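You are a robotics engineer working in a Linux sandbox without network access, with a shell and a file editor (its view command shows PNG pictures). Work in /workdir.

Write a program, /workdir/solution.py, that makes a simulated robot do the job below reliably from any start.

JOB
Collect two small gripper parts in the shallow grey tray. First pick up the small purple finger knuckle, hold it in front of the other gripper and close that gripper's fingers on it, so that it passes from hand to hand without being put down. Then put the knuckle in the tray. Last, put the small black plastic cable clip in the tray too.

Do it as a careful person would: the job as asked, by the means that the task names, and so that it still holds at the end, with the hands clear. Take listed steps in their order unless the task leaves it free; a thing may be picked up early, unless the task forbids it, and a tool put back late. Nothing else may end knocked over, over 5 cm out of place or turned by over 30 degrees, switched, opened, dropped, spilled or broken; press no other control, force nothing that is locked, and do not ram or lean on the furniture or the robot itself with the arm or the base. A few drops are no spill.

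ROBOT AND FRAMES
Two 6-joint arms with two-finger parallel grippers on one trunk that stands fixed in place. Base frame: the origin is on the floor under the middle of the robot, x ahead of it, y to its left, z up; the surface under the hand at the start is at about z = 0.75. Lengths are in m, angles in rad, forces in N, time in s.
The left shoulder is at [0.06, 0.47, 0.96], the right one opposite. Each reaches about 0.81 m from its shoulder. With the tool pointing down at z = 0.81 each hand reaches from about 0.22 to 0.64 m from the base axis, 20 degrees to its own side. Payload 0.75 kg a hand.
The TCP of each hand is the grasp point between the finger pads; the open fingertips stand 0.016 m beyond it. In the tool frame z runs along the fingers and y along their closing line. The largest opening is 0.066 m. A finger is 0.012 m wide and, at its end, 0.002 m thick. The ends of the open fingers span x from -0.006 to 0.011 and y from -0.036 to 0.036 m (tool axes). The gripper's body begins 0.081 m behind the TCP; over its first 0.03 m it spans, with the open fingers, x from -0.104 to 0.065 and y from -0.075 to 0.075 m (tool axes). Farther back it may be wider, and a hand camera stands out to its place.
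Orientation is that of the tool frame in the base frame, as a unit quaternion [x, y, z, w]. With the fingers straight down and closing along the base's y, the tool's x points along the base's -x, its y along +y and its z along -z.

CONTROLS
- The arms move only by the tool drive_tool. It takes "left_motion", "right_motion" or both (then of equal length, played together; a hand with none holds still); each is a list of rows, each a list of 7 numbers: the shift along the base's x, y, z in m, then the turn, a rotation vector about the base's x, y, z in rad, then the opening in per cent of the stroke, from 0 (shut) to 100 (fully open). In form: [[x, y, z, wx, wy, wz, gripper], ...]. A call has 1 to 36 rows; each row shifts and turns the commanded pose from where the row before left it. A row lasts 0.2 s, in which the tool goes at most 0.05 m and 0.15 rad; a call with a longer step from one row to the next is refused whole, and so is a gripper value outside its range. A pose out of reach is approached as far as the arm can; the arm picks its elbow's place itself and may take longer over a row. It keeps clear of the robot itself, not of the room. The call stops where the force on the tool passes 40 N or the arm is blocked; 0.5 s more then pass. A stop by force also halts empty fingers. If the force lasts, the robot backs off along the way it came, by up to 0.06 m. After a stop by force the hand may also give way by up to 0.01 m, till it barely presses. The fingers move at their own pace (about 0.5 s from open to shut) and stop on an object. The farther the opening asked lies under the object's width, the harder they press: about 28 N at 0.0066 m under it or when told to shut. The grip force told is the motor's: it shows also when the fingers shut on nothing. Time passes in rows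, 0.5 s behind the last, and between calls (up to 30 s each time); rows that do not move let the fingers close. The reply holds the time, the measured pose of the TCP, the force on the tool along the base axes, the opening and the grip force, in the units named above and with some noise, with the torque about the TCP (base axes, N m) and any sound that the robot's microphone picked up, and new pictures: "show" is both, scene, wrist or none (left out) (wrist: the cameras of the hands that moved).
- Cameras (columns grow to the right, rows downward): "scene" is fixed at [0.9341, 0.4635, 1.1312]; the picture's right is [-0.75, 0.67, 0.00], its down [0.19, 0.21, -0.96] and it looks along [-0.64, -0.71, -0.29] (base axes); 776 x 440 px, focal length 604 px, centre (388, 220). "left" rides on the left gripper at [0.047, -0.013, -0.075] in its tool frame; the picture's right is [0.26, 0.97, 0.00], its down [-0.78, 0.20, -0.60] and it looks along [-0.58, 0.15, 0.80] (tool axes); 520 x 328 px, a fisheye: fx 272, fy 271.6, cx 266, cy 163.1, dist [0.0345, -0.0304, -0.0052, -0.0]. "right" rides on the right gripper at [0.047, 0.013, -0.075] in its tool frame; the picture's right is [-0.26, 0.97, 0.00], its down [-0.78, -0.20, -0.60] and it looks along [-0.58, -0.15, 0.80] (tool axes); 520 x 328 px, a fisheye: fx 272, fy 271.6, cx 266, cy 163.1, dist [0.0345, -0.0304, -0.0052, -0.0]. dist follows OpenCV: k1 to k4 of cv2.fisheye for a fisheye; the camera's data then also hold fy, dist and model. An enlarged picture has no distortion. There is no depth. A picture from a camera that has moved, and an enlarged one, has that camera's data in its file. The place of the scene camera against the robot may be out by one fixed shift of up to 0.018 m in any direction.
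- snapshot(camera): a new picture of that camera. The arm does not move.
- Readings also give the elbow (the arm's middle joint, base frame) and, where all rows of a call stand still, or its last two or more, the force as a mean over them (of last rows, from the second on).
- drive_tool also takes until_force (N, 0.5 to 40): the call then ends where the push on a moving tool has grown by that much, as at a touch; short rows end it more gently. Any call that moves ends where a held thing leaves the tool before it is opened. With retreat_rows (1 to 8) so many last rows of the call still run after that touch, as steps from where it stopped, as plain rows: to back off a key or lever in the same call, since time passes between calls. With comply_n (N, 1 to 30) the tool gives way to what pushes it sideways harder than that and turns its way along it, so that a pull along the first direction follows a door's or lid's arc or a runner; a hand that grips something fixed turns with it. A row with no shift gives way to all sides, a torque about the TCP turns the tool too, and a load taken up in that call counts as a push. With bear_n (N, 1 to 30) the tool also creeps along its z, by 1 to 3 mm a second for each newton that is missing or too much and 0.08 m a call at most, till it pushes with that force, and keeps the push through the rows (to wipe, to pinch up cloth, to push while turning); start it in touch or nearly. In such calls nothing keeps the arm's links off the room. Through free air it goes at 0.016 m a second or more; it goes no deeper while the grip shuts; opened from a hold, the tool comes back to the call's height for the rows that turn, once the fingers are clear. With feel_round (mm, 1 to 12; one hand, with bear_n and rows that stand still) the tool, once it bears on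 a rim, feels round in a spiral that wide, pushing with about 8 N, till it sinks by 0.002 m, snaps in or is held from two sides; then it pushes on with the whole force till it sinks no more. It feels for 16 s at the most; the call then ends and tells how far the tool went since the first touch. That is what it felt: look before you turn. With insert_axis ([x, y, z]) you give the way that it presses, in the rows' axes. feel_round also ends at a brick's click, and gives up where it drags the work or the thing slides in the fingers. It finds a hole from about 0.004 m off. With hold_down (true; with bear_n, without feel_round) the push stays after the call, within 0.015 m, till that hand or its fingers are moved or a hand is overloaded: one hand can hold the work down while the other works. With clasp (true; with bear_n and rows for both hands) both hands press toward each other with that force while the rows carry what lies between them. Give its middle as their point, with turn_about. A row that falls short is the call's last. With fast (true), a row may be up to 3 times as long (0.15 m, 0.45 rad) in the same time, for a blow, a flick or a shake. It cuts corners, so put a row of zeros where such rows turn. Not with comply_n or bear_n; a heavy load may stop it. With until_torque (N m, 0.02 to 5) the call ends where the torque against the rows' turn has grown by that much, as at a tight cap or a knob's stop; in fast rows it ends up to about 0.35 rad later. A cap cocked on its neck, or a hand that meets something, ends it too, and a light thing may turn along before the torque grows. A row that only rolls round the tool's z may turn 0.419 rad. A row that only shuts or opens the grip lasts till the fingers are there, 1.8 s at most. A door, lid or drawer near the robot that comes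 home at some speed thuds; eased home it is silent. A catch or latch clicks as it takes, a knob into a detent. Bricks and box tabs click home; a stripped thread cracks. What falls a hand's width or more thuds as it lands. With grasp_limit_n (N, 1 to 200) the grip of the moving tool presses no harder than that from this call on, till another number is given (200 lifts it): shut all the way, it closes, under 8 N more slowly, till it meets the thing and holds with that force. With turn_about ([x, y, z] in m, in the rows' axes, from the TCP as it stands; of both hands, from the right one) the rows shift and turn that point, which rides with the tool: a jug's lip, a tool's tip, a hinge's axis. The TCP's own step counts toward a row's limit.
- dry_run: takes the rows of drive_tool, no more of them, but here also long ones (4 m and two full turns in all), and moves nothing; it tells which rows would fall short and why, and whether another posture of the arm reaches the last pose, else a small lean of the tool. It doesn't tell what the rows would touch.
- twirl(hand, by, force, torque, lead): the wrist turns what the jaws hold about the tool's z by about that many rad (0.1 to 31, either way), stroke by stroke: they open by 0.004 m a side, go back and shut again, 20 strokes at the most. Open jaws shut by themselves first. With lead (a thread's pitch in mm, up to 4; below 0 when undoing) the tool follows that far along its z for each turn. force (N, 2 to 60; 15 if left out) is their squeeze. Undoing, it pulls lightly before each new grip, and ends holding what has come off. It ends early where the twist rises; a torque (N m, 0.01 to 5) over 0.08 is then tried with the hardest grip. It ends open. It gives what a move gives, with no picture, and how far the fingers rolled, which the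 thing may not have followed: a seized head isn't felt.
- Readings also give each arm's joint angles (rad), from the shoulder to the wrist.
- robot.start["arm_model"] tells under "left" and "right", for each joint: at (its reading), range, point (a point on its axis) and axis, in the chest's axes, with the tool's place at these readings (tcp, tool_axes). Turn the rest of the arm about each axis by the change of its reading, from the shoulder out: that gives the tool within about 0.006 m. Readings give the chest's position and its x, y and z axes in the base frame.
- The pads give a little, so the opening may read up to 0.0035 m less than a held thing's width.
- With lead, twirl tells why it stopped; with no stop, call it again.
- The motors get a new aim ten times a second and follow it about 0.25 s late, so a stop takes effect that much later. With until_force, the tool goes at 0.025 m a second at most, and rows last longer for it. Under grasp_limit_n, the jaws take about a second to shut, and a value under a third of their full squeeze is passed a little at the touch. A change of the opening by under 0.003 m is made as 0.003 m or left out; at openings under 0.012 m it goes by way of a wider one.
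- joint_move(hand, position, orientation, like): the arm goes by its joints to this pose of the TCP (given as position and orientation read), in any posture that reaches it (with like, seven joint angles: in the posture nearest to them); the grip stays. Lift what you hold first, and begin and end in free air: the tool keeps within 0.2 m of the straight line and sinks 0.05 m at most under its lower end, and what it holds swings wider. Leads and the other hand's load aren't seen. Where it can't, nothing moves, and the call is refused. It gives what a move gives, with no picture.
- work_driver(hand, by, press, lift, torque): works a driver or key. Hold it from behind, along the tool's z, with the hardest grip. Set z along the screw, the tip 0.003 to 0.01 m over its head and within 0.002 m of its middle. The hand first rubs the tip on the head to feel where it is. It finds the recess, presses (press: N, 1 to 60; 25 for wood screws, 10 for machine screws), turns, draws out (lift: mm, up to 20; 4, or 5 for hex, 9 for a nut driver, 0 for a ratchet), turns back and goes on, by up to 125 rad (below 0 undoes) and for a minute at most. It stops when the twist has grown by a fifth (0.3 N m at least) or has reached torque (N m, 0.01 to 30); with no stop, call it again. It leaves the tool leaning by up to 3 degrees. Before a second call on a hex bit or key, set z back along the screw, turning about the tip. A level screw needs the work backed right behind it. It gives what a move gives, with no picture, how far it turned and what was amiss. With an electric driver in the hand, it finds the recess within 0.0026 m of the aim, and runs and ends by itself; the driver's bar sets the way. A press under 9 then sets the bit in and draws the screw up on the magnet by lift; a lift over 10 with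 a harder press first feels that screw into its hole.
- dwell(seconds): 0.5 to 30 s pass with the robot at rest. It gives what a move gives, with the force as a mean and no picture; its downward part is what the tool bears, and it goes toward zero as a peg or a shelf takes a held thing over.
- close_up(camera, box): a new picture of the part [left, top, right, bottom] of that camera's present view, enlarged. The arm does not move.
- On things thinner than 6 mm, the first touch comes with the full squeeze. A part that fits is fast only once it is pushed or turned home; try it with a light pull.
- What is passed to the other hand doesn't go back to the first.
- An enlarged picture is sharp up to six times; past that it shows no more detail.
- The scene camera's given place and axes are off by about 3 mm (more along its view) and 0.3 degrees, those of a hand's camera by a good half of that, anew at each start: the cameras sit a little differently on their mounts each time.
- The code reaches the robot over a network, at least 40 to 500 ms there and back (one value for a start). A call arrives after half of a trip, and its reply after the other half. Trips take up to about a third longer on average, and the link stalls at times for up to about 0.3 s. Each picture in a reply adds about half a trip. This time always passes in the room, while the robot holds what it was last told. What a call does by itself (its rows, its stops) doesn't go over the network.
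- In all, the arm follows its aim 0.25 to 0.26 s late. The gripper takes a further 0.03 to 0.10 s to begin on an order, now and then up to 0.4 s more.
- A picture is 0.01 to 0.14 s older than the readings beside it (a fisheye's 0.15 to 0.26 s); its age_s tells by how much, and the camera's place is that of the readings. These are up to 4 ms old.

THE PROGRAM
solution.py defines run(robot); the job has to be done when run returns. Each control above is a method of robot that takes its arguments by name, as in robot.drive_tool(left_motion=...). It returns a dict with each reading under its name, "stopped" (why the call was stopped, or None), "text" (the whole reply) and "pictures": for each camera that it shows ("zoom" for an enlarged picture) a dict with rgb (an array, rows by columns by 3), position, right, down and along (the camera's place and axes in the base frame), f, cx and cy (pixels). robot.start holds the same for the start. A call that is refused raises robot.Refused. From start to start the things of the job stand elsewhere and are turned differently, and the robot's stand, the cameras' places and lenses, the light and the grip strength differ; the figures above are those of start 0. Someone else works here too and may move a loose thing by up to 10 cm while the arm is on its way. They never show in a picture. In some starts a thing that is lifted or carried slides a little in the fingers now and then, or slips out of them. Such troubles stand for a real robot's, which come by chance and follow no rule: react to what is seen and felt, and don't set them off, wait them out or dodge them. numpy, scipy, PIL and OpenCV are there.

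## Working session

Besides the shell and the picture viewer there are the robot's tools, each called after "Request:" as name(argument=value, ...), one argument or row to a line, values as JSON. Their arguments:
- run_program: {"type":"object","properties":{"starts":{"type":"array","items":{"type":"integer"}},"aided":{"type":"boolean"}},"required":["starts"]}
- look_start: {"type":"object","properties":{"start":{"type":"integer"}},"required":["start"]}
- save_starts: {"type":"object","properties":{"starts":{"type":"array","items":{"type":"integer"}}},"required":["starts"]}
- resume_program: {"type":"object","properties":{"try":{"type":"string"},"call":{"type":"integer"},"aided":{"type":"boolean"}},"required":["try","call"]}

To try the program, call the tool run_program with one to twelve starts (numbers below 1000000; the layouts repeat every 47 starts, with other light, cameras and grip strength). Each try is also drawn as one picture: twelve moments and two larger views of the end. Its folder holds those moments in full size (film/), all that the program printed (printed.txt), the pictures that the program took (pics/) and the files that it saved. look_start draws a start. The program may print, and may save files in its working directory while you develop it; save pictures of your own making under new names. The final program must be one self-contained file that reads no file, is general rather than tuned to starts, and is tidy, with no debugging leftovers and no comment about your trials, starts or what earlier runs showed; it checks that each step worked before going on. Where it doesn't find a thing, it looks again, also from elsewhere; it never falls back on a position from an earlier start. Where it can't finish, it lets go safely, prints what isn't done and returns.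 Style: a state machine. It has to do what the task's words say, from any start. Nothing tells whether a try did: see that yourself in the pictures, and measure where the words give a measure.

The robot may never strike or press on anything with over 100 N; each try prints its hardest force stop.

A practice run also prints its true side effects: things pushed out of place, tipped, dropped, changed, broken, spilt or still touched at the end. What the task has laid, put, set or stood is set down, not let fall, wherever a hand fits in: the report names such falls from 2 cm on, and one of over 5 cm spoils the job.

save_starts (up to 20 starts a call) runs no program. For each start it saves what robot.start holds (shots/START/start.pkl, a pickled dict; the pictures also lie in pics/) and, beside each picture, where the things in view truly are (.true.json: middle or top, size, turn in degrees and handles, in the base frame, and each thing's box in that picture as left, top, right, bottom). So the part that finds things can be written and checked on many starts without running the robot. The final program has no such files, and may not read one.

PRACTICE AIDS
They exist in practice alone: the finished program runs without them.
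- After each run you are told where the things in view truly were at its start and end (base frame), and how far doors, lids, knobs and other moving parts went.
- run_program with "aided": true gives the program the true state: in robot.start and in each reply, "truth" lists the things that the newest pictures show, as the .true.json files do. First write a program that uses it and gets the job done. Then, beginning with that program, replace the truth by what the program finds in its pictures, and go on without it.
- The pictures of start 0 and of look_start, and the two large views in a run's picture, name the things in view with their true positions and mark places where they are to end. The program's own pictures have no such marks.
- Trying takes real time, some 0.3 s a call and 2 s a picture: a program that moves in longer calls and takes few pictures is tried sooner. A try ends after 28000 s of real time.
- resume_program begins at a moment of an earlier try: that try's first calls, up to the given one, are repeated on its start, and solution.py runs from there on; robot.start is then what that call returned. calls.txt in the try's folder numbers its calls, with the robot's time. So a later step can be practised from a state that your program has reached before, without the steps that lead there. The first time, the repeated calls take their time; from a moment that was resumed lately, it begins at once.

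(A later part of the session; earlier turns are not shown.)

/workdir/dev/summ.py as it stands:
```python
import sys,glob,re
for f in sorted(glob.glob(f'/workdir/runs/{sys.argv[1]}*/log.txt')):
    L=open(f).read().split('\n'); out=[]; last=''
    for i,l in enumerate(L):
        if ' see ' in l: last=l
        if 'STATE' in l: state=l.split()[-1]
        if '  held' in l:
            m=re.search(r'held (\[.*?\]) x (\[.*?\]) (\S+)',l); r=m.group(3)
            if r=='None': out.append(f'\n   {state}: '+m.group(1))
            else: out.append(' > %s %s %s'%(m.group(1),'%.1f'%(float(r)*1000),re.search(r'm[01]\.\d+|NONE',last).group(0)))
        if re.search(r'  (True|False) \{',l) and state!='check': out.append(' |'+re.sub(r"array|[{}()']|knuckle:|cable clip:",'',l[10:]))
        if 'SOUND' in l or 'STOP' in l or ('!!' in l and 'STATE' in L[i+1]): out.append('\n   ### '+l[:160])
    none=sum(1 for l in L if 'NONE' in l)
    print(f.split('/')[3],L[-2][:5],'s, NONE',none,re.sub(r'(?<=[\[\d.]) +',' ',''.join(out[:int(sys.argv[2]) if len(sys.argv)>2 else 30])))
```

Request:
run_program(
  starts=[170,172,173,174,175,176,177,178,179,180,181,182],
)

```text
start 170: the program ran to its end; ended at 151 s after 94 calls; force stops 0; side effects: none; picture: runs/015_start170/film.png
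truly, at the start (base frame, m): small purple finger knuckle middle [0.404, 0.214, 0.756], turned -12.0 degrees; parts tray middle [0.539, -0.159, 0.76], turned 33.0 degrees; black cable clip middle [0.276, -0.084, 0.755], turned -35.0 degrees; large stepper motor shaft middle [0.296, -0.183, 0.809], turned to 0.0 degrees (shut 0.0, open 360.0); large stepper motor middle [0.295, -0.179, 0.775], turned 110.0 degrees; brown prototype board middle [0.35, -0.111, 0.752], turned 59.0 degrees; yellow motor strap middle [0.348, -0.187, 0.752], turned 63.0 degrees; boom signal wire middle [0.535, -0.383, 0.98]; boom servo wire middle [0.547, -0.388, 0.966]; camera head middle [0.643, -0.314, 1.034], turned to 0.0 degrees (shut 0.0, open 40.0); boom forearm middle [0.517, -0.458, 1.056], turned to 0.0 degrees (shut 0.0, open 25.0); boom video cable middle [0.581, -0.394, 0.98]; lens focus ring middle [0.672, -0.277, 1.041], turned to 0.0 degrees (shut 0.0, open 120.0); camera head lead middle [0.626, -0.362, 1.01]
truly, at the end (base frame, m): small purple finger knuckle middle [0.523, -0.177, 0.76], turned -151.0 degrees; parts tray middle [0.54, -0.158, 0.76], turned 33.0 degrees; black cable clip middle [0.562, -0.149, 0.759], turned 27.0 degrees; large stepper motor shaft middle [0.296, -0.183, 0.809], turned to 0.0 degrees (shut 0.0, open 360.0); boom signal wire middle [0.535, -0.383, 0.98]; boom servo wire middle [0.547, -0.388, 0.966]; boom forearm middle [0.517, -0.458, 1.056], turned to 0.0 degrees (shut 0.0, open 25.0); large stepper motor middle [0.295, -0.179, 0.775], turned 110.0 degrees; boom upper link middle [0.512, -0.489, 0.987], turned to -0.0 degrees (shut 0.0, open 20.0); yellow motor strap middle [0.348, -0.187, 0.752], turned 63.0 degrees; boom video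 cable middle [0.581, -0.394, 0.98]; boom turntable middle [0.557, -0.399, 0.852], turned to -0.0 degrees (shut 0.0, open 20.0); brown prototype board middle [0.35, -0.111, 0.752], turned 59.0 degrees; camera head lead middle [0.626, -0.362, 1.01]; camera head middle [0.643, -0.314, 1.034], turned to 0.0 degrees (shut 0.0, open 40.0); press lever middle [0.616, 0.48, 1.031], turned to -0.0 degrees (shut 0.0, open 125.0)
truly, parts that move: large stepper motor shaft turns from 0 (shut) to 360 (open) degrees: 0 at the start, 0 to 0 on the way, 0 at the end; camera head turns from 0 (shut) to 40 (open) degrees: 0 at the start, 0 to 0 on the way, 0 at the end; boom forearm turns from 0 (shut) to 25 (open) degrees: 0 at the start, 0 to 0 on the way, 0 at the end; lens focus ring turns from 0 (shut) to 120 (open) degrees: 0 at the start, 0 to 0 on the way, 0 at the end; boom upper link turns from 0 (shut) to 20 (open) degrees: -0 at the start, -0 to -0 on the way, -0 at the end; boom turntable turns from 0 (shut) to 20 (open) degrees: -0 at the start, -0 to -0 on the way, -0 at the end; press lever turns from 0 (shut) to 125 (open) degrees: -0 at the start, -0 to -0 on the way, -0 at the end; press ram slides from 0 (shut) to 34 (open) mm: 0 at the start, 0 to 0 on the way, 0 at the end
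Done: the knuckle has passed from hand to hand, and it and the clip lie in the tray.

start 172: the program ran to its end; ended at 146 s after 81 calls; force stops 0; side effects: none; picture: runs/015_start172/film.png
truly, at the start (base frame, m): small purple finger knuckle middle [0.339, 0.112, 0.756], turned 55.0 degrees; parts tray middle [0.513, -0.059, 0.76], turned 17.0 degrees; black cable clip middle [0.298, -0.128, 0.755], turned 179.0 degrees; boom signal wire middle [0.535, -0.433, 0.98]; boom servo wire middle [0.547, -0.438, 0.966]; camera head middle [0.643, -0.364, 1.034], turned to 0.0 degrees (shut 0.0, open 40.0); boom video cable middle [0.581, -0.444, 0.98]; camera head lead middle [0.626, -0.412, 1.01]; large stepper motor shaft middle [0.296, -0.233, 0.809], turned to 0.0 degrees (shut 0.0, open 360.0); lens focus ring middle [0.672, -0.327, 1.041], turned to 0.0 degrees (shut 0.0, open 120.0); boom turntable middle [0.557, -0.449, 0.852], turned to -0.0 degrees (shut 0.0, open 20.0); yellow motor strap middle [0.348, -0.238, 0.752], turned 63.0 degrees; large stepper motor middle [0.295, -0.229, 0.775], turned 110.0 degrees; boom forearm middle [0.517, -0.508, 1.056], turned to 0.0 degrees (shut 0.0, open 25.0); brown prototype board middle [0.35, -0.162, 0.752], turned 59.0 degrees; boom upper link middle [0.512, -0.539, 0.987], turned to -0.0 degrees (shut 0.0, open 20.0)
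truly, at the end (base frame, m): small purple finger knuckle middle [0.492, -0.063, 0.76], turned -137.0 degrees; parts tray middle [0.513, -0.059, 0.76], turned 17.0 degrees; black cable clip middle [0.539, -0.05, 0.759], turned -170.0 degrees; large stepper motor shaft middle [0.296, -0.233, 0.809], turned to 0.0 degrees (shut 0.0, open 360.0); large stepper motor middle [0.295, -0.229, 0.775], turned 110.0 degrees; boom signal wire middle [0.535, -0.433, 0.98]; yellow motor strap middle [0.348, -0.238, 0.752], turned 63.0 degrees; boom servo wire middle [0.547, -0.438, 0.966]; boom forearm middle [0.517, -0.508, 1.056], turned to 0.0 degrees (shut 0.0, open 25.0); boom upper link middle [0.512, -0.539, 0.987], turned to -0.0 degrees (shut 0.0, open 20.0); brown prototype board middle [0.35, -0.162, 0.752], turned 59.0 degrees; boom video cable middle [0.581, -0.444, 0.98]; boom turntable middle [0.557, -0.449, 0.852], turned to -0.0 degrees (shut 0.0, open 20.0); camera head middle [0.643, -0.364, 1.034], turned to 0.0 degrees (shut 0.0, open 40.0); lens focus ring middle [0.672, -0.327, 1.041], turned to 0.0 degrees (shut 0.0, open 120.0); black base cable middle [0.548, -0.535, 0.781]
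truly, parts that move: camera head turns from 0 (shut) to 40 (open) degrees: 0 at the start, 0 to 0 on the way, 0 at the end; large stepper motor shaft turns from 0 (shut) to 360 (open) degrees: 0 at the start, 0 to 0 on the way, 0 at the end; lens focus ring turns from 0 (shut) to 120 (open) degrees: 0 at the start, 0 to 0 on the way, 0 at the end; boom turntable turns from 0 (shut) to 20 (open) degrees: -0 at the start, -0 to -0 on the way, -0 at the end; boom forearm turns from 0 (shut) to 25 (open) degrees: 0 at the start, 0 to 0 on the way, 0 at the end; boom upper link turns from 0 (shut) to 20 (open) degrees: -0 at the start, -0 to -0 on the way, -0 at the end; press ram slides from 0 (shut) to 34 (open) mm: 0 at the start, 0 to 0 on the way, 0 at the end; press lever turns from 0 (shut) to 125 (open) degrees: -0 at the start, -0 to -0 on the way, -0 at the end
Done: the knuckle has passed from hand to hand, and it and the clip lie in the tray.

start 173: the program ran to its end; ended at 135 s after 86 calls; force stops 0; side effects: none; picture: runs/015_start173/film.png
truly, at the start (base frame, m): small purple finger knuckle middle [0.276, -0.002, 0.756], turned -168.0 degrees; parts tray middle [0.51, -0.179, 0.76], turned 82.0 degrees; black cable clip middle [0.323, -0.104, 0.755], turned -163.0 degrees; large stepper motor shaft middle [0.296, -0.283, 0.809], turned to 0.0 degrees (shut 0.0, open 360.0); large stepper motor middle [0.295, -0.279, 0.775], turned 110.0 degrees; brown prototype board middle [0.35, -0.211, 0.752], turned 59.0 degrees; yellow motor strap middle [0.348, -0.287, 0.752], turned 63.0 degrees; boom signal wire middle [0.535, -0.483, 0.98]; boom servo wire middle [0.547, -0.488, 0.966]; camera head middle [0.643,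 -0.414, 1.034], turned to 0.0 degrees (shut 0.0, open 40.0); lens focus ring middle [0.672, -0.377, 1.041], turned to 0.0 degrees (shut 0.0, open 120.0); boom video cable middle [0.581, -0.494, 0.98]; camera head lead middle [0.627, -0.462, 1.01]; boom forearm middle [0.517, -0.558, 1.056], turned to 0.0 degrees (shut 0.0, open 25.0); boom turntable middle [0.557, -0.499, 0.852], turned to -0.0 degrees (shut 0.0, open 20.0); boom upper link middle [0.512, -0.589, 0.987], turned to -0.0 degrees (shut 0.0, open 20.0)
truly, at the end (base frame, m): small purple finger knuckle middle [0.511, -0.206, 0.76], turned 40.0 degrees; parts tray middle [0.51, -0.179, 0.76], turned 82.0 degrees; black cable clip middle [0.521, -0.149, 0.759], turned -148.0 degrees; large stepper motor shaft middle [0.296, -0.283, 0.809], turned to 0.0 degrees (shut 0.0, open 360.0); large stepper motor middle [0.295, -0.279, 0.775], turned 110.0 degrees; yellow motor strap middle [0.348, -0.287, 0.752], turned 63.0 degrees; brown prototype board middle [0.35, -0.211, 0.752], turned 59.0 degrees; boom signal wire middle [0.535, -0.483, 0.98]; boom servo wire middle [0.547, -0.488, 0.966]; boom forearm middle [0.517, -0.558, 1.056], turned to 0.0 degrees (shut 0.0, open 25.0); boom video cable middle [0.581, -0.494, 0.98]; boom upper link middle [0.512, -0.589, 0.987], turned to -0.0 degrees (shut 0.0, open 20.0); boom turntable middle [0.557, -0.499, 0.852], turned to -0.0 degrees (shut 0.0, open 20.0); camera head lead middle [0.627, -0.462, 1.01]; camera head middle [0.643, -0.414, 1.034], turned to 0.0 degrees (shut 0.0, open 40.0); lens focus ring middle [0.672, -0.377, 1.041], turned to 0.0 degrees (shut 0.0, open 120.0)
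truly, parts that move: large stepper motor shaft turns from 0 (shut) to 360 (open) degrees: 0 at the start, 0 to 0 on the way, 0 at the end; camera head turns from 0 (shut) to 40 (open) degrees: 0 at the start, 0 to 0 on the way, 0 at the end; lens focus ring turns from 0 (shut) to 120 (open) degrees: 0 at the start, 0 to 0 on the way, 0 at the end; boom forearm turns from 0 (shut) to 25 (open) degrees: 0 at the start, 0 to 0 on the way, 0 at the end; boom turntable turns from 0 (shut) to 20 (open) degrees: -0 at the start, -0 to -0 on the way, -0 at the end; boom upper link turns from 0 (shut) to 20 (open) degrees: -0 at the start, -0 to -0 on the way, -0 at the end; press ram slides from 0 (shut) to 34 (open) mm: 0 at the start, 0 to 0 on the way, 0 at the end; press lever turns from 0 (shut) to 125 (open) degrees: -0 at the start, -0 to -0 on the way, -0 at the end
Done: the knuckle has passed from hand to hand, and it and the clip lie in the tray.

start 174: the program ran to its end; ended at 157 s after 83 calls; force stops 0; side effects: none; picture: runs/015_start174/film.png
truly, at the start (base frame, m): small purple finger knuckle middle [0.308, -0.047, 0.756], turned -177.0 degrees; parts tray middle [0.54, -0.106, 0.76], turned 82.0 degrees; black cable clip middle [0.437, -0.123, 0.755], turned -66.0 degrees; boom signal wire middle [0.535, -0.483, 0.98]; large stepper motor shaft middle [0.296, -0.283, 0.809], turned to 0.0 degrees (shut 0.0, open 360.0); boom servo wire middle [0.547, -0.488, 0.966]; large stepper motor middle [0.295, -0.279, 0.775], turned 110.0 degrees; yellow motor strap middle [0.348, -0.288, 0.752], turned 63.0 degrees; camera head middle [0.643, -0.414, 1.034], turned to 0.0 degrees (shut 0.0, open 40.0); boom video cable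 middle [0.581, -0.494, 0.98]; brown prototype board middle [0.35, -0.212, 0.752], turned 59.0 degrees; camera head lead middle [0.626, -0.462, 1.01]; lens focus ring middle [0.672, -0.377, 1.041], turned to 0.0 degrees (shut 0.0, open 120.0); boom turntable middle [0.557, -0.499, 0.852], turned to -0.0 degrees (shut 0.0, open 20.0); boom forearm middle [0.517, -0.558, 1.056], turned to 0.0 degrees (shut 0.0, open 25.0); boom upper link middle [0.512, -0.589, 0.987], turned to -0.0 degrees (shut 0.0, open 20.0)
truly, at the end (base frame, m): small purple finger knuckle middle [0.552, -0.066, 0.76], turned 39.0 degrees; parts tray middle [0.541, -0.105, 0.76], turned 82.0 degrees; black cable clip middle [0.538, -0.119, 0.759], turned -142.0 degrees; large stepper motor shaft middle [0.296, -0.283, 0.809], turned to 0.0 degrees (shut 0.0, open 360.0); large stepper motor middle [0.295, -0.279, 0.775], turned 110.0 degrees; yellow motor strap middle [0.348, -0.288, 0.752], turned 63.0 degrees; boom signal wire middle [0.535, -0.483, 0.98]; brown prototype board middle [0.35, -0.212, 0.752], turned 59.0 degrees; boom servo wire middle [0.547, -0.488, 0.966]; boom forearm middle [0.517, -0.558, 1.056], turned to 0.0 degrees (shut 0.0, open 25.0); press lever middle [0.616, 0.38, 1.031], turned to -0.0 degrees (shut 0.0, open 125.0); boom video cable middle [0.581, -0.494, 0.98]; boom upper link middle [0.512, -0.589, 0.987], turned to -0.0 degrees (shut 0.0, open 20.0); boom turntable middle [0.557, -0.499, 0.852], turned to -0.0 degrees (shut 0.0, open 20.0); camera head lead middle [0.626, -0.462, 1.01]; camera head middle [0.643, -0.414, 1.034], turned to 0.0 degrees (shut 0.0, open 40.0)
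truly, parts that move: large stepper motor shaft turns from 0 (shut) to 360 (open) degrees: 0 at the start, 0 to 0 on the way, 0 at the end; camera head turns from 0 (shut) to 40 (open) degrees: 0 at the start, 0 to 0 on the way, 0 at the end; lens focus ring turns from 0 (shut) to 120 (open) degrees: 0 at the start, 0 to 0 on the way, 0 at the end; boom turntable turns from 0 (shut) to 20 (open) degrees: -0 at the start, -0 to -0 on the way, -0 at the end; boom forearm turns from 0 (shut) to 25 (open) degrees: 0 at the start, 0 to 0 on the way, 0 at the end; boom upper link turns from 0 (shut) to 20 (open) degrees: -0 at the start, -0 to -0 on the way, -0 at the end; press ram slides from 0 (shut) to 34 (open) mm: 0 at the start, 0 to 0 on the way, 0 at the end; press lever turns from 0 (shut) to 125 (open) degrees: -0 at the start, -0 to -0 on the way, -0 at the end
Done: the knuckle has passed from hand to hand, and it and the clip lie in the tray.

start 175: the program ran to its end; ended at 156 s after 99 calls; force stops 0; side effects: none; picture: runs/015_start175/film.png
truly, at the start (base frame, m): small purple finger knuckle middle [0.325, 0.09, 0.756], turned -8.0 degrees; parts tray middle [0.511, 0.075, 0.76], turned -52.0 degrees; black cable clip middle [0.304, 0.015, 0.755], turned -5.0 degrees; large stepper motor shaft middle [0.296, -0.183, 0.809], turned to 0.0 degrees (shut 0.0, open 360.0); brown prototype board middle [0.35, -0.112, 0.752], turned 59.0 degrees; large stepper motor middle [0.295, -0.179, 0.775], turned 110.0 degrees; yellow motor strap middle [0.348, -0.188, 0.752], turned 63.0 degrees; press ram middle [0.69, 0.44, 0.903], slid to 0.0 (shut 0.0, open 0.034); camera head middle [0.643, -0.314, 1.034], turned to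 0.0 degrees (shut 0.0, open 40.0); camera head lead middle [0.626, -0.362, 1.01]; boom turntable middle [0.557, -0.399, 0.852], turned to -0.0 degrees (shut 0.0, open 20.0); boom forearm middle [0.517, -0.458, 1.056], turned to 0.0 degrees (shut 0.0, open 25.0); mug middle [0.77, 0.26, 0.797], turned 60.0 degrees
truly, at the end (base frame, m): small purple finger knuckle middle [0.539, 0.05, 0.76], turned 137.0 degrees; parts tray middle [0.512, 0.075, 0.76], turned -52.0 degrees; black cable clip middle [0.485, 0.105, 0.759], turned -46.0 degrees; boom signal wire middle [0.535, -0.383, 0.98]; large stepper motor shaft middle [0.296, -0.183, 0.809], turned to 0.0 degrees (shut 0.0, open 360.0); boom servo wire middle [0.547, -0.388, 0.966]; boom forearm middle [0.517, -0.458, 1.056], turned to 0.0 degrees (shut 0.0, open 25.0); boom upper link middle [0.512, -0.489, 0.987], turned to -0.0 degrees (shut 0.0, open 20.0); large stepper motor middle [0.295, -0.179, 0.775], turned 110.0 degrees; boom video cable middle [0.581, -0.394, 0.98]; yellow motor strap middle [0.348, -0.188, 0.752], turned 63.0 degrees; boom turntable middle [0.557, -0.399, 0.852], turned to -0.0 degrees (shut 0.0, open 20.0); camera head lead middle [0.626, -0.362, 1.01]; brown prototype board middle [0.35, -0.112, 0.752], turned 59.0 degrees; camera head middle [0.643, -0.314, 1.034], turned to 0.0 degrees (shut 0.0, open 40.0); orange motor wire middle [0.579, -0.482, 0.805]
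truly, parts that move: large stepper motor shaft turns from 0 (shut) to 360 (open) degrees: 0 at the start, 0 to 0 on the way, 0 at the end; press ram slides from 0 (shut) to 34 (open) mm: 0 at the start, 0 to 0 on the way, 0 at the end; camera head turns from 0 (shut) to 40 (open) degrees: 0 at the start, 0 to 0 on the way, 0 at the end; boom turntable turns from 0 (shut) to 20 (open) degrees: -0 at the start, -0 to -0 on the way, -0 at the end; boom forearm turns from 0 (shut) to 25 (open) degrees: 0 at the start, 0 to 0 on the way, 0 at the end; press lever turns from 0 (shut) to 125 (open) degrees: -0 at the start, -0 to -0 on the way, -0 at the end; boom upper link turns from 0 (shut) to 20 (open) degrees: -0 at the start, -0 to -0 on the way, -0 at the end; parts scale tare button slides from 0 (shut) to 2 (open) mm: -0 at the start, -0 to -0 on the way, -0 at the end
Done: the knuckle has passed from hand to hand, and it and the clip lie in the tray.

start 176: the program ran to its end; ended at 148 s after 92 calls; force stops 0; side effects: none; picture: runs/015_start176/film.png
truly, at the start (base frame, m): small purple finger knuckle middle [0.519, 0.025, 0.756], turned 125.0 degrees; parts tray middle [0.613, -0.108, 0.76], turned 152.0 degrees; black cable clip middle [0.412, -0.117, 0.755], turned -178.0 degrees; large stepper motor shaft middle [0.296, -0.283, 0.809], turned to 0.0 degrees (shut 0.0, open 360.0); large stepper motor middle [0.295, -0.279, 0.775], turned 110.0 degrees; brown prototype board middle [0.35, -0.212, 0.752], turned 59.0 degrees; yellow motor strap middle [0.348, -0.288, 0.752], turned 63.0 degrees; boom signal wire middle [0.535, -0.483, 0.98]; boom servo wire middle [0.547, -0.488, 0.966]; camera head middle [0.643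, -0.414, 1.034], turned to 0.0 degrees (shut 0.0, open 40.0); lens focus ring middle [0.672, -0.377, 1.041], turned to 0.0 degrees (shut 0.0, open 120.0); boom video cable middle [0.581, -0.494, 0.98]; camera head lead middle [0.626, -0.462, 1.01]; boom forearm middle [0.517, -0.558, 1.056], turned to 0.0 degrees (shut 0.0, open 25.0)
truly, at the end (base frame, m): small purple finger knuckle middle [0.641, -0.134, 0.76], turned 57.0 degrees; parts tray middle [0.614, -0.107, 0.76], turned 152.0 degrees; black cable clip middle [0.589, -0.109, 0.759], turned -118.0 degrees; large stepper motor shaft middle [0.296, -0.283, 0.809], turned to 0.0 degrees (shut 0.0, open 360.0); large stepper motor middle [0.295, -0.279, 0.775], turned 110.0 degrees; yellow motor strap middle [0.348, -0.288, 0.752], turned 63.0 degrees; brown prototype board middle [0.35, -0.212, 0.752], turned 59.0 degrees; boom signal wire middle [0.535, -0.483, 0.98]; boom servo wire middle [0.547, -0.488, 0.966]; press lever middle [0.616, 0.38, 1.031], turned to -0.0 degrees (shut 0.0, open 125.0); boom forearm middle [0.517, -0.558, 1.056], turned to 0.0 degrees (shut 0.0, open 25.0); boom video cable middle [0.581, -0.494, 0.98]; boom upper link middle [0.512, -0.589, 0.987], turned to -0.0 degrees (shut 0.0, open 20.0); boom turntable middle [0.557, -0.499, 0.852], turned to -0.0 degrees (shut 0.0, open 20.0); camera head lead middle [0.626, -0.462, 1.01]; camera head middle [0.643, -0.414, 1.034], turned to 0.0 degrees (shut 0.0, open 40.0)
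truly, parts that move: large stepper motor shaft turns from 0 (shut) to 360 (open) degrees: 0 at the start, 0 to 0 on the way, 0 at the end; camera head turns from 0 (shut) to 40 (open) degrees: 0 at the start, 0 to 0 on the way, 0 at the end; lens focus ring turns from 0 (shut) to 120 (open) degrees: 0 at the start, 0 to 0 on the way, 0 at the end; boom forearm turns from 0 (shut) to 25 (open) degrees: 0 at the start, 0 to 0 on the way, 0 at the end; boom upper link turns from 0 (shut) to 20 (open) degrees: -0 at the start, -0 to -0 on the way, -0 at the end; boom turntable turns from 0 (shut) to 20 (open) degrees: -0 at the start, -0 to -0 on the way, -0 at the end; press ram slides from 0 (shut) to 34 (open) mm: 0 at the start, 0 to 0 on the way, 0 at the end; press lever turns from 0 (shut) to 125 (open) degrees: -0 at the start, -0 to -0 on the way, -0 at the end
Done: the knuckle has passed from hand to hand, and it and the clip lie in the tray.

start 177: the program ran to its end; ended at 153 s after 86 calls; force stops 0; side effects: none; picture: runs/015_start177/film.png
truly, at the start (base frame, m): small purple finger knuckle middle [0.286, 0.059, 0.756], turned -30.0 degrees; parts tray middle [0.604, -0.177, 0.76], turned 180.0 degrees; black cable clip middle [0.438, -0.025, 0.755], turned 132.0 degrees; large stepper motor shaft middle [0.296, -0.233, 0.809], turned to 0.0 degrees (shut 0.0, open 360.0); large stepper motor middle [0.295, -0.229, 0.775], turned 110.0 degrees; brown prototype board middle [0.35, -0.162, 0.752], turned 59.0 degrees; yellow motor strap middle [0.348, -0.238, 0.752], turned 63.0 degrees; boom signal wire middle [0.535, -0.433, 0.98]; boom servo wire middle [0.547, -0.438, 0.966]
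truly, at the end (base frame, m): small purple finger knuckle middle [0.643, -0.167, 0.76], turned -134.0 degrees; parts tray middle [0.604, -0.177, 0.76], turned 180.0 degrees; black cable clip middle [0.573, -0.176, 0.759], turned 33.0 degrees; large stepper motor shaft middle [0.296, -0.233, 0.809], turned to 0.0 degrees (shut 0.0, open 360.0); large stepper motor middle [0.295, -0.229, 0.775], turned 110.0 degrees; boom signal wire middle [0.535, -0.433, 0.98]; yellow motor strap middle [0.348, -0.238, 0.752], turned 63.0 degrees; boom servo wire middle [0.547, -0.438, 0.966]; boom forearm middle [0.517, -0.508, 1.056], turned to 0.0 degrees (shut 0.0, open 25.0); boom upper link middle [0.512, -0.539, 0.987], turned to -0.0 degrees (shut 0.0, open 20.0); brown prototype board middle [0.35, -0.162, 0.752], turned 59.0 degrees; boom video cable middle [0.581, -0.444, 0.98]; boom turntable middle [0.557, -0.449, 0.852], turned to -0.0 degrees (shut 0.0, open 20.0); press lever middle [0.616, 0.43, 1.031], turned to -0.0 degrees (shut 0.0, open 125.0); camera head lead middle [0.626, -0.412, 1.01]; camera head middle [0.643, -0.364, 1.034], turned to 0.0 degrees (shut 0.0, open 40.0)
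truly, parts that move: large stepper motor shaft turns from 0 (shut) to 360 (open) degrees: 0 at the start, 0 to 0 on the way, 0 at the end; boom forearm turns from 0 (shut) to 25 (open) degrees: 0 at the start, 0 to 0 on the way, 0 at the end; boom upper link turns from 0 (shut) to 20 (open) degrees: -0 at the start, -0 to -0 on the way, -0 at the end; boom turntable turns from 0 (shut) to 20 (open) degrees: -0 at the start, -0 to -0 on the way, -0 at the end; camera head turns from 0 (shut) to 40 (open) degrees: 0 at the start, 0 to 0 on the way, 0 at the end; lens focus ring turns from 0 (shut) to 120 (open) degrees: 0 at the start, 0 to 0 on the way, 0 at the end; press ram slides from 0 (shut) to 34 (open) mm: 0 at the start, 0 to 0 on the way, 0 at the end; press lever turns from 0 (shut) to 125 (open) degrees: -0 at the start, -0 to -0 on the way, -0 at the end
Done: the knuckle has passed from hand to hand, and it and the clip lie in the tray.

start 178: the program ran to its end; ended at 173 s after 89 calls; force stops 0; side effects: none; picture: runs/015_start178/film.png
truly, at the start (base frame, m): small purple finger knuckle middle [0.543, 0.032, 0.756], turned -73.0 degrees; parts tray middle [0.56, -0.098, 0.76], turned 10.0 degrees; black cable clip middle [0.355, -0.163, 0.755], turned 21.0 degrees; large stepper motor shaft middle [0.346, -0.283, 0.809], turned to 0.0 degrees (shut 0.0, open 360.0); large stepper motor middle [0.345, -0.279, 0.775], turned 110.0 degrees; brown prototype board middle [0.4, -0.212, 0.752], turned 59.0 degrees; yellow motor strap middle [0.398, -0.288, 0.752], turned 63.0 degrees; boom signal wire middle [0.585, -0.483, 0.98]; boom servo wire middle [0.597, -0.488, 0.966]; camera head middle [0.693, -0.414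, 1.034], turned to 0.0 degrees (shut 0.0, open 40.0); boom video cable middle [0.631, -0.494, 0.98]; lens focus ring middle [0.722, -0.377, 1.041], turned to 0.0 degrees (shut 0.0, open 120.0); camera head lead middle [0.676, -0.462, 1.01]; boom turntable middle [0.607, -0.499, 0.852], turned to -0.0 degrees (shut 0.0, open 20.0); boom forearm middle [0.567, -0.558, 1.056], turned to 0.0 degrees (shut 0.0, open 25.0); boom upper link middle [0.562, -0.589, 0.987], turned to -0.0 degrees (shut 0.0, open 20.0)
truly, at the end (base frame, m): small purple finger knuckle middle [0.535, -0.095, 0.76], turned -142.0 degrees; parts tray middle [0.561, -0.098, 0.76], turned 10.0 degrees; black cable clip middle [0.587, -0.105, 0.759], turned 24.0 degrees; large stepper motor shaft middle [0.346, -0.283, 0.809], turned to 0.0 degrees (shut 0.0, open 360.0); large stepper motor middle [0.345, -0.279, 0.775], turned 110.0 degrees; yellow motor strap middle [0.398, -0.288, 0.752], turned 63.0 degrees; brown prototype board middle [0.4, -0.212, 0.752], turned 59.0 degrees; boom signal wire middle [0.585, -0.483, 0.98]; boom servo wire middle [0.597, -0.488, 0.966]; boom forearm middle [0.567, -0.558, 1.056], turned to 0.0 degrees (shut 0.0, open 25.0); boom upper link middle [0.562, -0.589, 0.987], turned to -0.0 degrees (shut 0.0, open 20.0); press lever middle [0.666, 0.38, 1.031], turned to -0.0 degrees (shut 0.0, open 125.0); boom video cable middle [0.631, -0.494, 0.98]; boom turntable middle [0.607, -0.499, 0.852], turned to -0.0 degrees (shut 0.0, open 20.0); camera head lead middle [0.676, -0.462, 1.01]; camera head middle [0.693, -0.414, 1.034], turned to 0.0 degrees (shut 0.0, open 40.0)
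truly, parts that move: large stepper motor shaft turns from 0 (shut) to 360 (open) degrees: 0 at the start, 0 to 0 on the way, 0 at the end; camera head turns from 0 (shut) to 40 (open) degrees: 0 at the start, 0 to 0 on the way, 0 at the end; lens focus ring turns from 0 (shut) to 120 (open) degrees: 0 at the start, 0 to 0 on the way, 0 at the end; boom turntable turns from 0 (shut) to 20 (open) degrees: -0 at the start, -0 to -0 on the way, -0 at the end; boom forearm turns from 0 (shut) to 25 (open) degrees: 0 at the start, 0 to 0 on the way, 0 at the end; boom upper link turns from 0 (shut) to 20 (open) degrees: -0 at the start, -0 to -0 on the way, -0 at the end; press ram slides from 0 (shut) to 34 (open) mm: 0 at the start, 0 to 0 on the way, 0 at the end; press lever turns from 0 (shut) to 125 (open) degrees: -0 at the start, -0 to -0 on the way, -0 at the end
Done: the knuckle has passed from hand to hand, and it and the clip lie in the tray.

start 179: the program ran to its end; ended at 144 s after 91 calls; force stops 0; side effects: none; picture: runs/015_start179/film.png
truly, at the start (base frame, m): small purple finger knuckle middle [0.509, 0.057, 0.756], turned 41.0 degrees; parts tray middle [0.543, -0.205, 0.76], turned 150.0 degrees; black cable clip middle [0.329, -0.107, 0.755], turned 106.0 degrees; large stepper motor shaft middle [0.346, -0.283, 0.809], turned to 0.0 degrees (shut 0.0, open 360.0); large stepper motor middle [0.345, -0.279, 0.775], turned 110.0 degrees; brown prototype board middle [0.4, -0.211, 0.752], turned 59.0 degrees; yellow motor strap middle [0.398, -0.287, 0.752], turned 63.0 degrees; boom signal wire middle [0.585, -0.483, 0.98]; boom servo wire middle [0.597, -0.488, 0.966]; boom forearm middle [0.567, -0.558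, 1.056], turned to 0.0 degrees (shut 0.0, open 25.0); camera head middle [0.693, -0.414, 1.034], turned to 0.0 degrees (shut 0.0, open 40.0); boom video cable middle [0.631, -0.494, 0.98]; camera head lead middle [0.677, -0.462, 1.01]; lens focus ring middle [0.722, -0.377, 1.041], turned to 0.0 degrees (shut 0.0, open 120.0); boom upper link middle [0.562, -0.589, 0.987], turned to -0.0 degrees (shut 0.0, open 20.0); boom turntable middle [0.607, -0.499, 0.852], turned to -0.0 degrees (shut 0.0, open 20.0)
truly, at the end (base frame, m): small purple finger knuckle middle [0.578, -0.224, 0.76], turned -155.0 degrees; parts tray middle [0.543, -0.205, 0.76], turned 150.0 degrees; black cable clip middle [0.521, -0.192, 0.759], turned 31.0 degrees; large stepper motor shaft middle [0.346, -0.283, 0.809], turned to 0.0 degrees (shut 0.0, open 360.0); large stepper motor middle [0.345, -0.279, 0.775], turned 110.0 degrees; yellow motor strap middle [0.398, -0.287, 0.752], turned 63.0 degrees; brown prototype board middle [0.4, -0.211, 0.752], turned 59.0 degrees; boom signal wire middle [0.585, -0.483, 0.98]; boom servo wire middle [0.597, -0.488, 0.966]; boom forearm middle [0.567, -0.558, 1.056], turned to 0.0 degrees (shut 0.0, open 25.0); press lever middle [0.666, 0.38, 1.031], turned to -0.0 degrees (shut 0.0, open 125.0); boom upper link middle [0.562, -0.589, 0.987], turned to -0.0 degrees (shut 0.0, open 20.0); boom video cable middle [0.631, -0.494, 0.98]; boom turntable middle [0.607, -0.499, 0.852], turned to -0.0 degrees (shut 0.0, open 20.0); camera head middle [0.693, -0.414, 1.034], turned to 0.0 degrees (shut 0.0, open 40.0); lens focus ring middle [0.722, -0.377, 1.041], turned to 0.0 degrees (shut 0.0, open 120.0)
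truly, parts that move: large stepper motor shaft turns from 0 (shut) to 360 (open) degrees: 0 at the start, 0 to 0 on the way, 0 at the end; boom forearm turns from 0 (shut) to 25 (open) degrees: 0 at the start, 0 to 0 on the way, 0 at the end; camera head turns from 0 (shut) to 40 (open) degrees: 0 at the start, 0 to 0 on the way, 0 at the end; lens focus ring turns from 0 (shut) to 120 (open) degrees: 0 at the start, 0 to 0 on the way, 0 at the end; boom upper link turns from 0 (shut) to 20 (open) degrees: -0 at the start, -0 to -0 on the way, -0 at the end; boom turntable turns from 0 (shut) to 20 (open) degrees: -0 at the start, -0 to -0 on the way, -0 at the end; press ram slides from 0 (shut) to 34 (open) mm: 0 at the start, 0 to 0 on the way, 0 at the end; press lever turns from 0 (shut) to 125 (open) degrees: -0 at the start, -0 to -0 on the way, -0 at the end
pick_clip: the cable clip is no longer where it was
Done: the knuckle has passed from hand to hand, and it and the clip lie in the tray.

start 180: the program ran to its end; ended at 150 s after 94 calls; force stops 0; side effects: none; picture: runs/015_start180/film.png
truly, at the start (base frame, m): small purple finger knuckle middle [0.31, -0.036, 0.756], turned -121.0 degrees; parts tray middle [0.631, -0.097, 0.76], turned -120.0 degrees; black cable clip middle [0.355, -0.111, 0.755], turned -64.0 degrees; large stepper motor shaft middle [0.346, -0.283, 0.809], turned to 0.0 degrees (shut 0.0, open 360.0); large stepper motor middle [0.345, -0.279, 0.775], turned 110.0 degrees; yellow motor strap middle [0.398, -0.288, 0.752], turned 63.0 degrees; boom signal wire middle [0.585, -0.483, 0.98]; brown prototype board middle [0.4, -0.212, 0.752], turned 59.0 degrees; boom servo wire middle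 [0.597, -0.488, 0.966]; boom video cable middle [0.631, -0.494, 0.98]; boom turntable middle [0.607, -0.499, 0.852], turned to -0.0 degrees (shut 0.0, open 20.0); boom forearm middle [0.567, -0.558, 1.056], turned to 0.0 degrees (shut 0.0, open 25.0); camera head middle [0.693, -0.414, 1.034], turned to 0.0 degrees (shut 0.0, open 40.0); camera head lead middle [0.676, -0.462, 1.01]; boom upper link middle [0.562, -0.589, 0.987], turned to -0.0 degrees (shut 0.0, open 20.0); lens focus ring middle [0.722, -0.377, 1.041], turned to 0.0 degrees (shut 0.0, open 120.0)
truly, at the end (base frame, m): small purple finger knuckle middle [0.643, -0.088, 0.76], turned -145.0 degrees; parts tray middle [0.631, -0.097, 0.76], turned -120.0 degrees; black cable clip middle [0.614, -0.127, 0.759], turned -122.0 degrees; large stepper motor shaft middle [0.346, -0.283, 0.809], turned to 0.0 degrees (shut 0.0, open 360.0); large stepper motor middle [0.345, -0.279, 0.775], turned 110.0 degrees; yellow motor strap middle [0.398, -0.288, 0.752], turned 63.0 degrees; brown prototype board middle [0.4, -0.212, 0.752], turned 59.0 degrees; boom signal wire middle [0.585, -0.483, 0.98]; boom servo wire middle [0.597, -0.488, 0.966]; boom forearm middle [0.567, -0.558, 1.056], turned to 0.0 degrees (shut 0.0, open 25.0); boom video cable middle [0.631, -0.494, 0.98]; boom upper link middle [0.562, -0.589, 0.987], turned to -0.0 degrees (shut 0.0, open 20.0); press lever middle [0.666, 0.38, 1.031], turned to -0.0 degrees (shut 0.0, open 125.0); boom turntable middle [0.607, -0.499, 0.852], turned to -0.0 degrees (shut 0.0, open 20.0); camera head lead middle [0.676, -0.462, 1.01]; camera head middle [0.693, -0.414, 1.034], turned to 0.0 degrees (shut 0.0, open 40.0)
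truly, parts that move: large stepper motor shaft turns from 0 (shut) to 360 (open) degrees: 0 at the start, 0 to 0 on the way, 0 at the end; boom turntable turns from 0 (shut) to 20 (open) degrees: -0 at the start, -0 to -0 on the way, -0 at the end; boom forearm turns from 0 (shut) to 25 (open) degrees: 0 at the start, 0 to 0 on the way, 0 at the end; camera head turns from 0 (shut) to 40 (open) degrees: 0 at the start, 0 to 0 on the way, 0 at the end; boom upper link turns from 0 (shut) to 20 (open) degrees: -0 at the start, -0 to -0 on the way, -0 at the end; lens focus ring turns from 0 (shut) to 120 (open) degrees: 0 at the start, 0 to 0 on the way, 0 at the end; press lever turns from 0 (shut) to 125 (open) degrees: -0 at the start, -0 to -0 on the way, -0 at the end; press ram slides from 0 (shut) to 34 (open) mm: 0 at the start, 0 to 0 on the way, 0 at the end
pick_clip: the cable clip is no longer where it was
Done: the knuckle has passed from hand to hand, and it and the clip lie in the tray.

start 181: the program ran to its end; ended at 149 s after 89 calls; force stops 0; side effects: none; picture: runs/015_start181/film.png
truly, at the start (base frame, m): small purple finger knuckle middle [0.299, 0.051, 0.756], turned -121.0 degrees; parts tray middle [0.559, -0.088, 0.76], turned -11.0 degrees; black cable clip middle [0.335, -0.043, 0.755], turned -65.0 degrees; large stepper motor shaft middle [0.296, -0.283, 0.809], turned to 0.0 degrees (shut 0.0, open 360.0); brown prototype board middle [0.35, -0.211, 0.752], turned 59.0 degrees; large stepper motor middle [0.295, -0.279, 0.775], turned 110.0 degrees; yellow motor strap middle [0.348, -0.287, 0.752], turned 63.0 degrees; press lever middle [0.616, 0.38, 1.031], turned to -0.0 degrees (shut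 0.0, open 125.0); boom signal wire middle [0.535, -0.483, 0.98]; boom servo wire middle [0.547, -0.488, 0.966]; camera head middle [0.643, -0.414, 1.034], turned to 0.0 degrees (shut 0.0, open 40.0); lens focus ring middle [0.672, -0.377, 1.041], turned to 0.0 degrees (shut 0.0, open 120.0); press ram middle [0.69, 0.34, 0.903], slid to 0.0 (shut 0.0, open 0.034); boom video cable middle [0.581, -0.494, 0.98]; camera head lead middle [0.627, -0.462, 1.01]; boom forearm middle [0.517, -0.558, 1.056], turned to 0.0 degrees (shut 0.0, open 25.0)
truly, at the end (base frame, m): small purple finger knuckle middle [0.599, -0.088, 0.76], turned 37.0 degrees; parts tray middle [0.559, -0.088, 0.76], turned -11.0 degrees; black cable clip middle [0.538, -0.08, 0.759], turned -140.0 degrees; large stepper motor shaft middle [0.296, -0.283, 0.809], turned to 0.0 degrees (shut 0.0, open 360.0); large stepper motor middle [0.295, -0.279, 0.775], turned 110.0 degrees; yellow motor strap middle [0.348, -0.287, 0.752], turned 63.0 degrees; brown prototype board middle [0.35, -0.211, 0.752], turned 59.0 degrees; boom signal wire middle [0.535, -0.483, 0.98]; boom servo wire middle [0.547, -0.488, 0.966]; boom forearm middle [0.517, -0.558, 1.056], turned to 0.0 degrees (shut 0.0, open 25.0); press lever middle [0.616, 0.38, 1.031], turned to -0.0 degrees (shut 0.0, open 125.0); boom video cable middle [0.581, -0.494, 0.98]; boom upper link middle [0.512, -0.589, 0.987], turned to -0.0 degrees (shut 0.0, open 20.0); boom turntable middle [0.557, -0.499, 0.852], turned to -0.0 degrees (shut 0.0, open 20.0); camera head lead middle [0.627, -0.462, 1.01]; camera head middle [0.643, -0.414, 1.034], turned to 0.0 degrees (shut 0.0, open 40.0)
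truly, parts that move: large stepper motor shaft turns from 0 (shut) to 360 (open) degrees: 0 at the start, 0 to 0 on the way, 0 at the end; press lever turns from 0 (shut) to 125 (open) degrees: -0 at the start, -0 to -0 on the way, -0 at the end; camera head turns from 0 (shut) to 40 (open) degrees: 0 at the start, 0 to 0 on the way, 0 at the end; lens focus ring turns from 0 (shut) to 120 (open) degrees: 0 at the start, 0 to 0 on the way, 0 at the end; press ram slides from 0 (shut) to 34 (open) mm: 0 at the start, 0 to 0 on the way, 0 at the end; boom forearm turns from 0 (shut) to 25 (open) degrees: 0 at the start, 0 to 0 on the way, 0 at the end; boom upper link turns from 0 (shut) to 20 (open) degrees: -0 at the start, -0 to -0 on the way, -0 at the end; boom turntable turns from 0 (shut) to 20 (open) degrees: -0 at the start, -0 to -0 on the way, -0 at the end
Done: the knuckle has passed from hand to hand, and it and the clip lie in the tray.

start 182: the program ran to its end; ended at 178 s after 97 calls; force stops 0; side effects: none; picture: runs/015_start182/film.png
truly, at the start (base frame, m): small purple finger knuckle middle [0.494, 0.199, 0.756], turned 141.0 degrees; parts tray middle [0.584, -0.037, 0.76], turned -88.0 degrees; black cable clip middle [0.489, -0.128, 0.755], turned -133.0 degrees; large stepper motor shaft middle [0.346, -0.233, 0.809], turned to 0.0 degrees (shut 0.0, open 360.0); large stepper motor middle [0.345, -0.229, 0.775], turned 110.0 degrees; brown prototype board middle [0.4, -0.161, 0.752], turned 59.0 degrees; yellow motor strap middle [0.398, -0.237, 0.752], turned 63.0 degrees; camera head middle [0.693, -0.364, 1.034], turned to 0.0 degrees (shut 0.0, open 40.0); boom video cable middle [0.631, -0.444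, 0.98]; lens focus ring middle [0.722, -0.327, 1.041], turned to 0.0 degrees (shut 0.0, open 120.0); camera head lead middle [0.676, -0.412, 1.01]; boom turntable middle [0.607, -0.449, 0.852], turned to -0.0 degrees (shut 0.0, open 20.0); boom forearm middle [0.567, -0.508, 1.056], turned to 0.0 degrees (shut 0.0, open 25.0); boom upper link middle [0.562, -0.539, 0.987], turned to -0.0 degrees (shut 0.0, open 20.0)
truly, at the end (base frame, m): small purple finger knuckle middle [0.579, -0.013, 0.76], turned -156.0 degrees; parts tray middle [0.586, -0.035, 0.76], turned -88.0 degrees; black cable clip middle [0.575, -0.07, 0.759], turned -136.0 degrees; large stepper motor shaft middle [0.346, -0.233, 0.809], turned to 0.0 degrees (shut 0.0, open 360.0); large stepper motor middle [0.345, -0.229, 0.775], turned 110.0 degrees; yellow motor strap middle [0.398, -0.237, 0.752], turned 63.0 degrees; brown prototype board middle [0.4, -0.161, 0.752], turned 59.0 degrees; boom forearm middle [0.567, -0.508, 1.056], turned to 0.0 degrees (shut 0.0, open 25.0); boom upper link middle [0.562, -0.539, 0.987], turned to -0.0 degrees (shut 0.0, open 20.0); boom turntable middle [0.607, -0.449, 0.852], turned to -0.0 degrees (shut 0.0, open 20.0); press lever middle [0.666, 0.43, 1.031], turned to -0.0 degrees (shut 0.0, open 125.0); camera head middle [0.693, -0.364, 1.034], turned to 0.0 degrees (shut 0.0, open 40.0); lens focus ring middle [0.722, -0.327, 1.041], turned to 0.0 degrees (shut 0.0, open 120.0)
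truly, parts that move: large stepper motor shaft turns from 0 (shut) to 360 (open) degrees: 0 at the start, 0 to 0 on the way, 0 at the end; camera head turns from 0 (shut) to 40 (open) degrees: 0 at the start, 0 to 0 on the way, 0 at the end; lens focus ring turns from 0 (shut) to 120 (open) degrees: 0 at the start, 0 to 0 on the way, 0 at the end; boom turntable turns from 0 (shut) to 20 (open) degrees: -0 at the start, -0 to -0 on the way, -0 at the end; boom forearm turns from 0 (shut) to 25 (open) degrees: 0 at the start, 0 to 0 on the way, 0 at the end; boom upper link turns from 0 (shut) to 20 (open) degrees: -0 at the start, -0 to -0 on the way, -0 at the end; press ram slides from 0 (shut) to 34 (open) mm: 0 at the start, 0 to 0 on the way, 0 at the end; press lever turns from 0 (shut) to 125 (open) degrees: -0 at the start, -0 to -0 on the way, -0 at the end
Done: the knuckle has passed from hand to hand, and it and the clip lie in the tray.
```

```bash
cd /workdir/dev && python summ.py 015
```

```text
015_start170 150.8 s, NONE 1 
   pick_knuckle: [-10.3 -0. -3.2] > [-11.5 0.4 -3.3] 1.6 m1.00 > [-12.1 2.2 -1.9] 4.1 m0.80 > [-11.9 2. -2.2] 0.6 m0.79
   hand_over: [-6.5 0.1 -0.7] > [-6.8 -0.3 0.5] 1.7 m0.99 |True knuckle: [-24.2,  -7.3,   9.8]
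   pick_clip: [ 2.8 0. -3.4] > [ 2.6 0.2 -2.4] 1.5 m0.86 |True knuckle: [-24.2,  -7.3,   9.8], cable clip: [21.3, -4.4, 10.4]
015_start172 145.4 s, NONE 1 
   pick_knuckle: [-10. 0. -4.9] > [-10.1 -0.3 -5.2] 0.8 m0.97 > [-10. -0.1 -4.6] 0.9 m0.90
   hand_over: [-11.1 -0. 1. ] > [-11.8 -0.8 2.4] 2.1 m0.93 |True knuckle: [-20.7,   2.4,  10.6]
   pick_clip: [-3.7 0. -3.2] > [-4.3 -0.5 -1.5] 2.5 m0.94 |True knuckle: [-20.7,   2.4,  10.6], cable clip: [25.4, -0.4, 10.4]
015_start173 135.0 s, NONE 1 
   pick_knuckle: [-8.8 -0.1 -4.6] > [-9.5 0. -4.6] 0.8 m0.80 > [-9.5 -1.7 -3.5] 5.9 m0.79 > [-9.6 -1.9 -3.9] 1.0 m0.94
   hand_over: [-8.6 0. 0.4] > [-8.4 -0.7 0.8] 0.9 m1.00 |True knuckle: [-27. ,  -6.3,   9.3]
   pick_clip: [-4.3 0. -3.6] > [-4.7 -1.7 -2. ] 2.6 m0.88 |True knuckle: [-27. ,  -6.3,   9.3], cable clip: [28.8, -4.6, 12.3]
015_start174 156.3 s, NONE 1 
   pick_knuckle: [-9.2 -0. -2.8] > [-9.5 -0.3 -2.8] 0.6 m0.97 > [-10. 0.3 -1.4] 1.9 m0.92
   hand_over: [-8.3 -0. 0.1] > [-8.4 -0.7 1. ] 1.4 m1.00 |True knuckle: [42.1, -7. ,  8.9]
   pick_clip: [-4.2 -0. -3.4] > [-5.4 -0.6 -1. ] 3.6 m0.95 |True knuckle: [42.1, -7. ,  8.9], cable clip: [-15.9,   2.9,  11.1]
015_start175 156.2 s, NONE 2 
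   pick_knuckle: [-8.8 -1.5 1.3] > [-9.8 -2.3 1.9] 2.3 m0.99 > [-8.7 -2.3 1.2] 2.1 m0.99
   hand_over: [-7.7 -0. 0.2] > [-10.4 0.4 0.2] 3.0 m1.00 |True knuckle: [-36.7,  -6.2,  11.3]
   pick_clip: [ 1.5 -0.1 -3.1] > [ 1.5 -0.4 -3. ] 0.6 m0.93 |True knuckle: [-36.7,  -6.2,  11.3], cable clip: [41.9,  3.2,  9.8]
015_start176 147.6 s, NONE 1 
   pick_knuckle: [-10.2 0. -0.3] > [-10.7 2. -0.2] 5.2 m0.96 > [-10.7 2. -0.2] 0.0 NONE
   hand_over: [-6.3 0.1 0.6] > [-6.6 0.9 1.1] 2.9 m0.99 |True knuckle: [-38.7,   9. ,   9.1]
   pick_clip: [-4.3 0. -2.4] > [-2.6 0.3 -7.1] 7.0 m0.55 |True knuckle: [-38.7,   9. ,   9.1], cable clip: [22.2, 16.5, 11.1]
015_start177 152.6 s, NONE 0 
   pick_knuckle: [-6.5 0. -3.1] > [-7. 0. -3.1] 0.5 m1.00 > [-7.9 -0.3 -1.8] 1.9 m0.92
   hand_over: [-9. 0. 3.2] > [-9.2 2.8 3.8] 7.7 m0.99 |True knuckle: [39.5,  9.2, 11.2]
   pick_clip: [ 4.1 -0.1 -2.1] > [ 4. 0.3 -2.6] 0.8 m0.92 |True knuckle: [39.5,  9.2, 11.2], cable clip: [-32.6,  -0.9,   9.9]
015_start178 172.8 s, NONE 1 
   pick_knuckle: [ 9.2 -0.1 0.4] > [9.9 0.4 0.2] 1.2 m0.99 > [10.2 0.7 1.4] 1.4 m0.91
   hand_over: [-7.6 -0. 0.7] > [-7.9 -0.1 2.3] 1.9 m0.91 |True knuckle: [-24.1,   7.3,  10.7]
   pick_clip: [ 3.9 0. -2.3] > [ 3.6 0.3 -0.4] 2.2 m0.94 |True knuckle: [-24.1,   7.3,  10.7], cable clip: [ 22.3, -12.9,  10.1]
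015_start179 144.0 s, NONE 2 
   pick_knuckle: [-7.8 1.3 1.1] > [-8.1 2.8 1.9] 2.3 m0.99 > [-8.5 2.2 3. ] 1.5 m0.87
   hand_over: [-7.8 0. 1.2] > [-7.9 -0.3 1.4] 0.4 m0.95 |True knuckle: [-40.8,  -0.5,  11.7]
   ###  95.0 !! pick_clip the cable clip is no longer where it was
   pick_clip: [ 6. 0. -3.9] > [ 5.9 -0.2 -3.7] 0.4 m0.92 |True knuckle: [-40.8,  -0.5,  11.7], cable clip: [26.3,  2.2,  9.8]
015_start180 149.8 s, NONE 1 
   pick_knuckle: [ 9.1 0. -2.7] > [ 9.6 0.2 -2.7] 0.6 m0.98 > [10.6 0.3 -1.5] 1.6 m0.98
   hand_over: [-7.5 -0. 0.5] > [-6.8 -0. 0.5] 0.9 m0.89 |True knuckle: [13.6, -6.3, 11. ]
   ### 102.1 !! pick_clip the cable clip is no longer where it was
   pick_clip: [-5.9 0. -3.9] > [ -2.7 0.6 -12.4] 11.4 m0.55 |True knuckle: [13.6, -6.3, 11. ], cable clip: [-36.9,   0.2,   9.6]
015_start181 148.6 s, NONE 0 
   pick_knuckle: [-10. -0. -4.3] > [-10.7 0. -3.8] 1.0 m0.99 > [-11.9 0.3 -3. ] 1.9 m0.77
   hand_over: [-8.8 0. -0.1] > [-7.7 -0.2 1. ] 1.7 m0.99 |True knuckle: [-40.1,  -7.9,  11.2]
   pick_clip: [-4.1 -0. -1.8] > [-4.4 -0.3 -0.3] 2.1 m0.95 |True knuckle: [-40.1,  -7.9,  11.2], cable clip: [22.9, -2.7,  9.9]
015_start182 177.6 s, NONE 0 
   pick_knuckle: [ 9.1 0.1 -4.1] > [ 8.8 1.7 -3.8] 2.5 m0.71 > [ 9.6 1.6 -2.9] 1.9 m0.99
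   hand_over: [-3.8 0.2 0.6] > [-4.1 2.1 1. ] 3.8 m0.99 |True knuckle: [23.,  5., 10.]
   pick_clip: [-1.5 -0. -2.7] > [-2.6 0. -1.5] 2.0 m0.95 |True knuckle: [23.,  5., 10.], cable clip: [-36.6,  14.6,  11.4]
```

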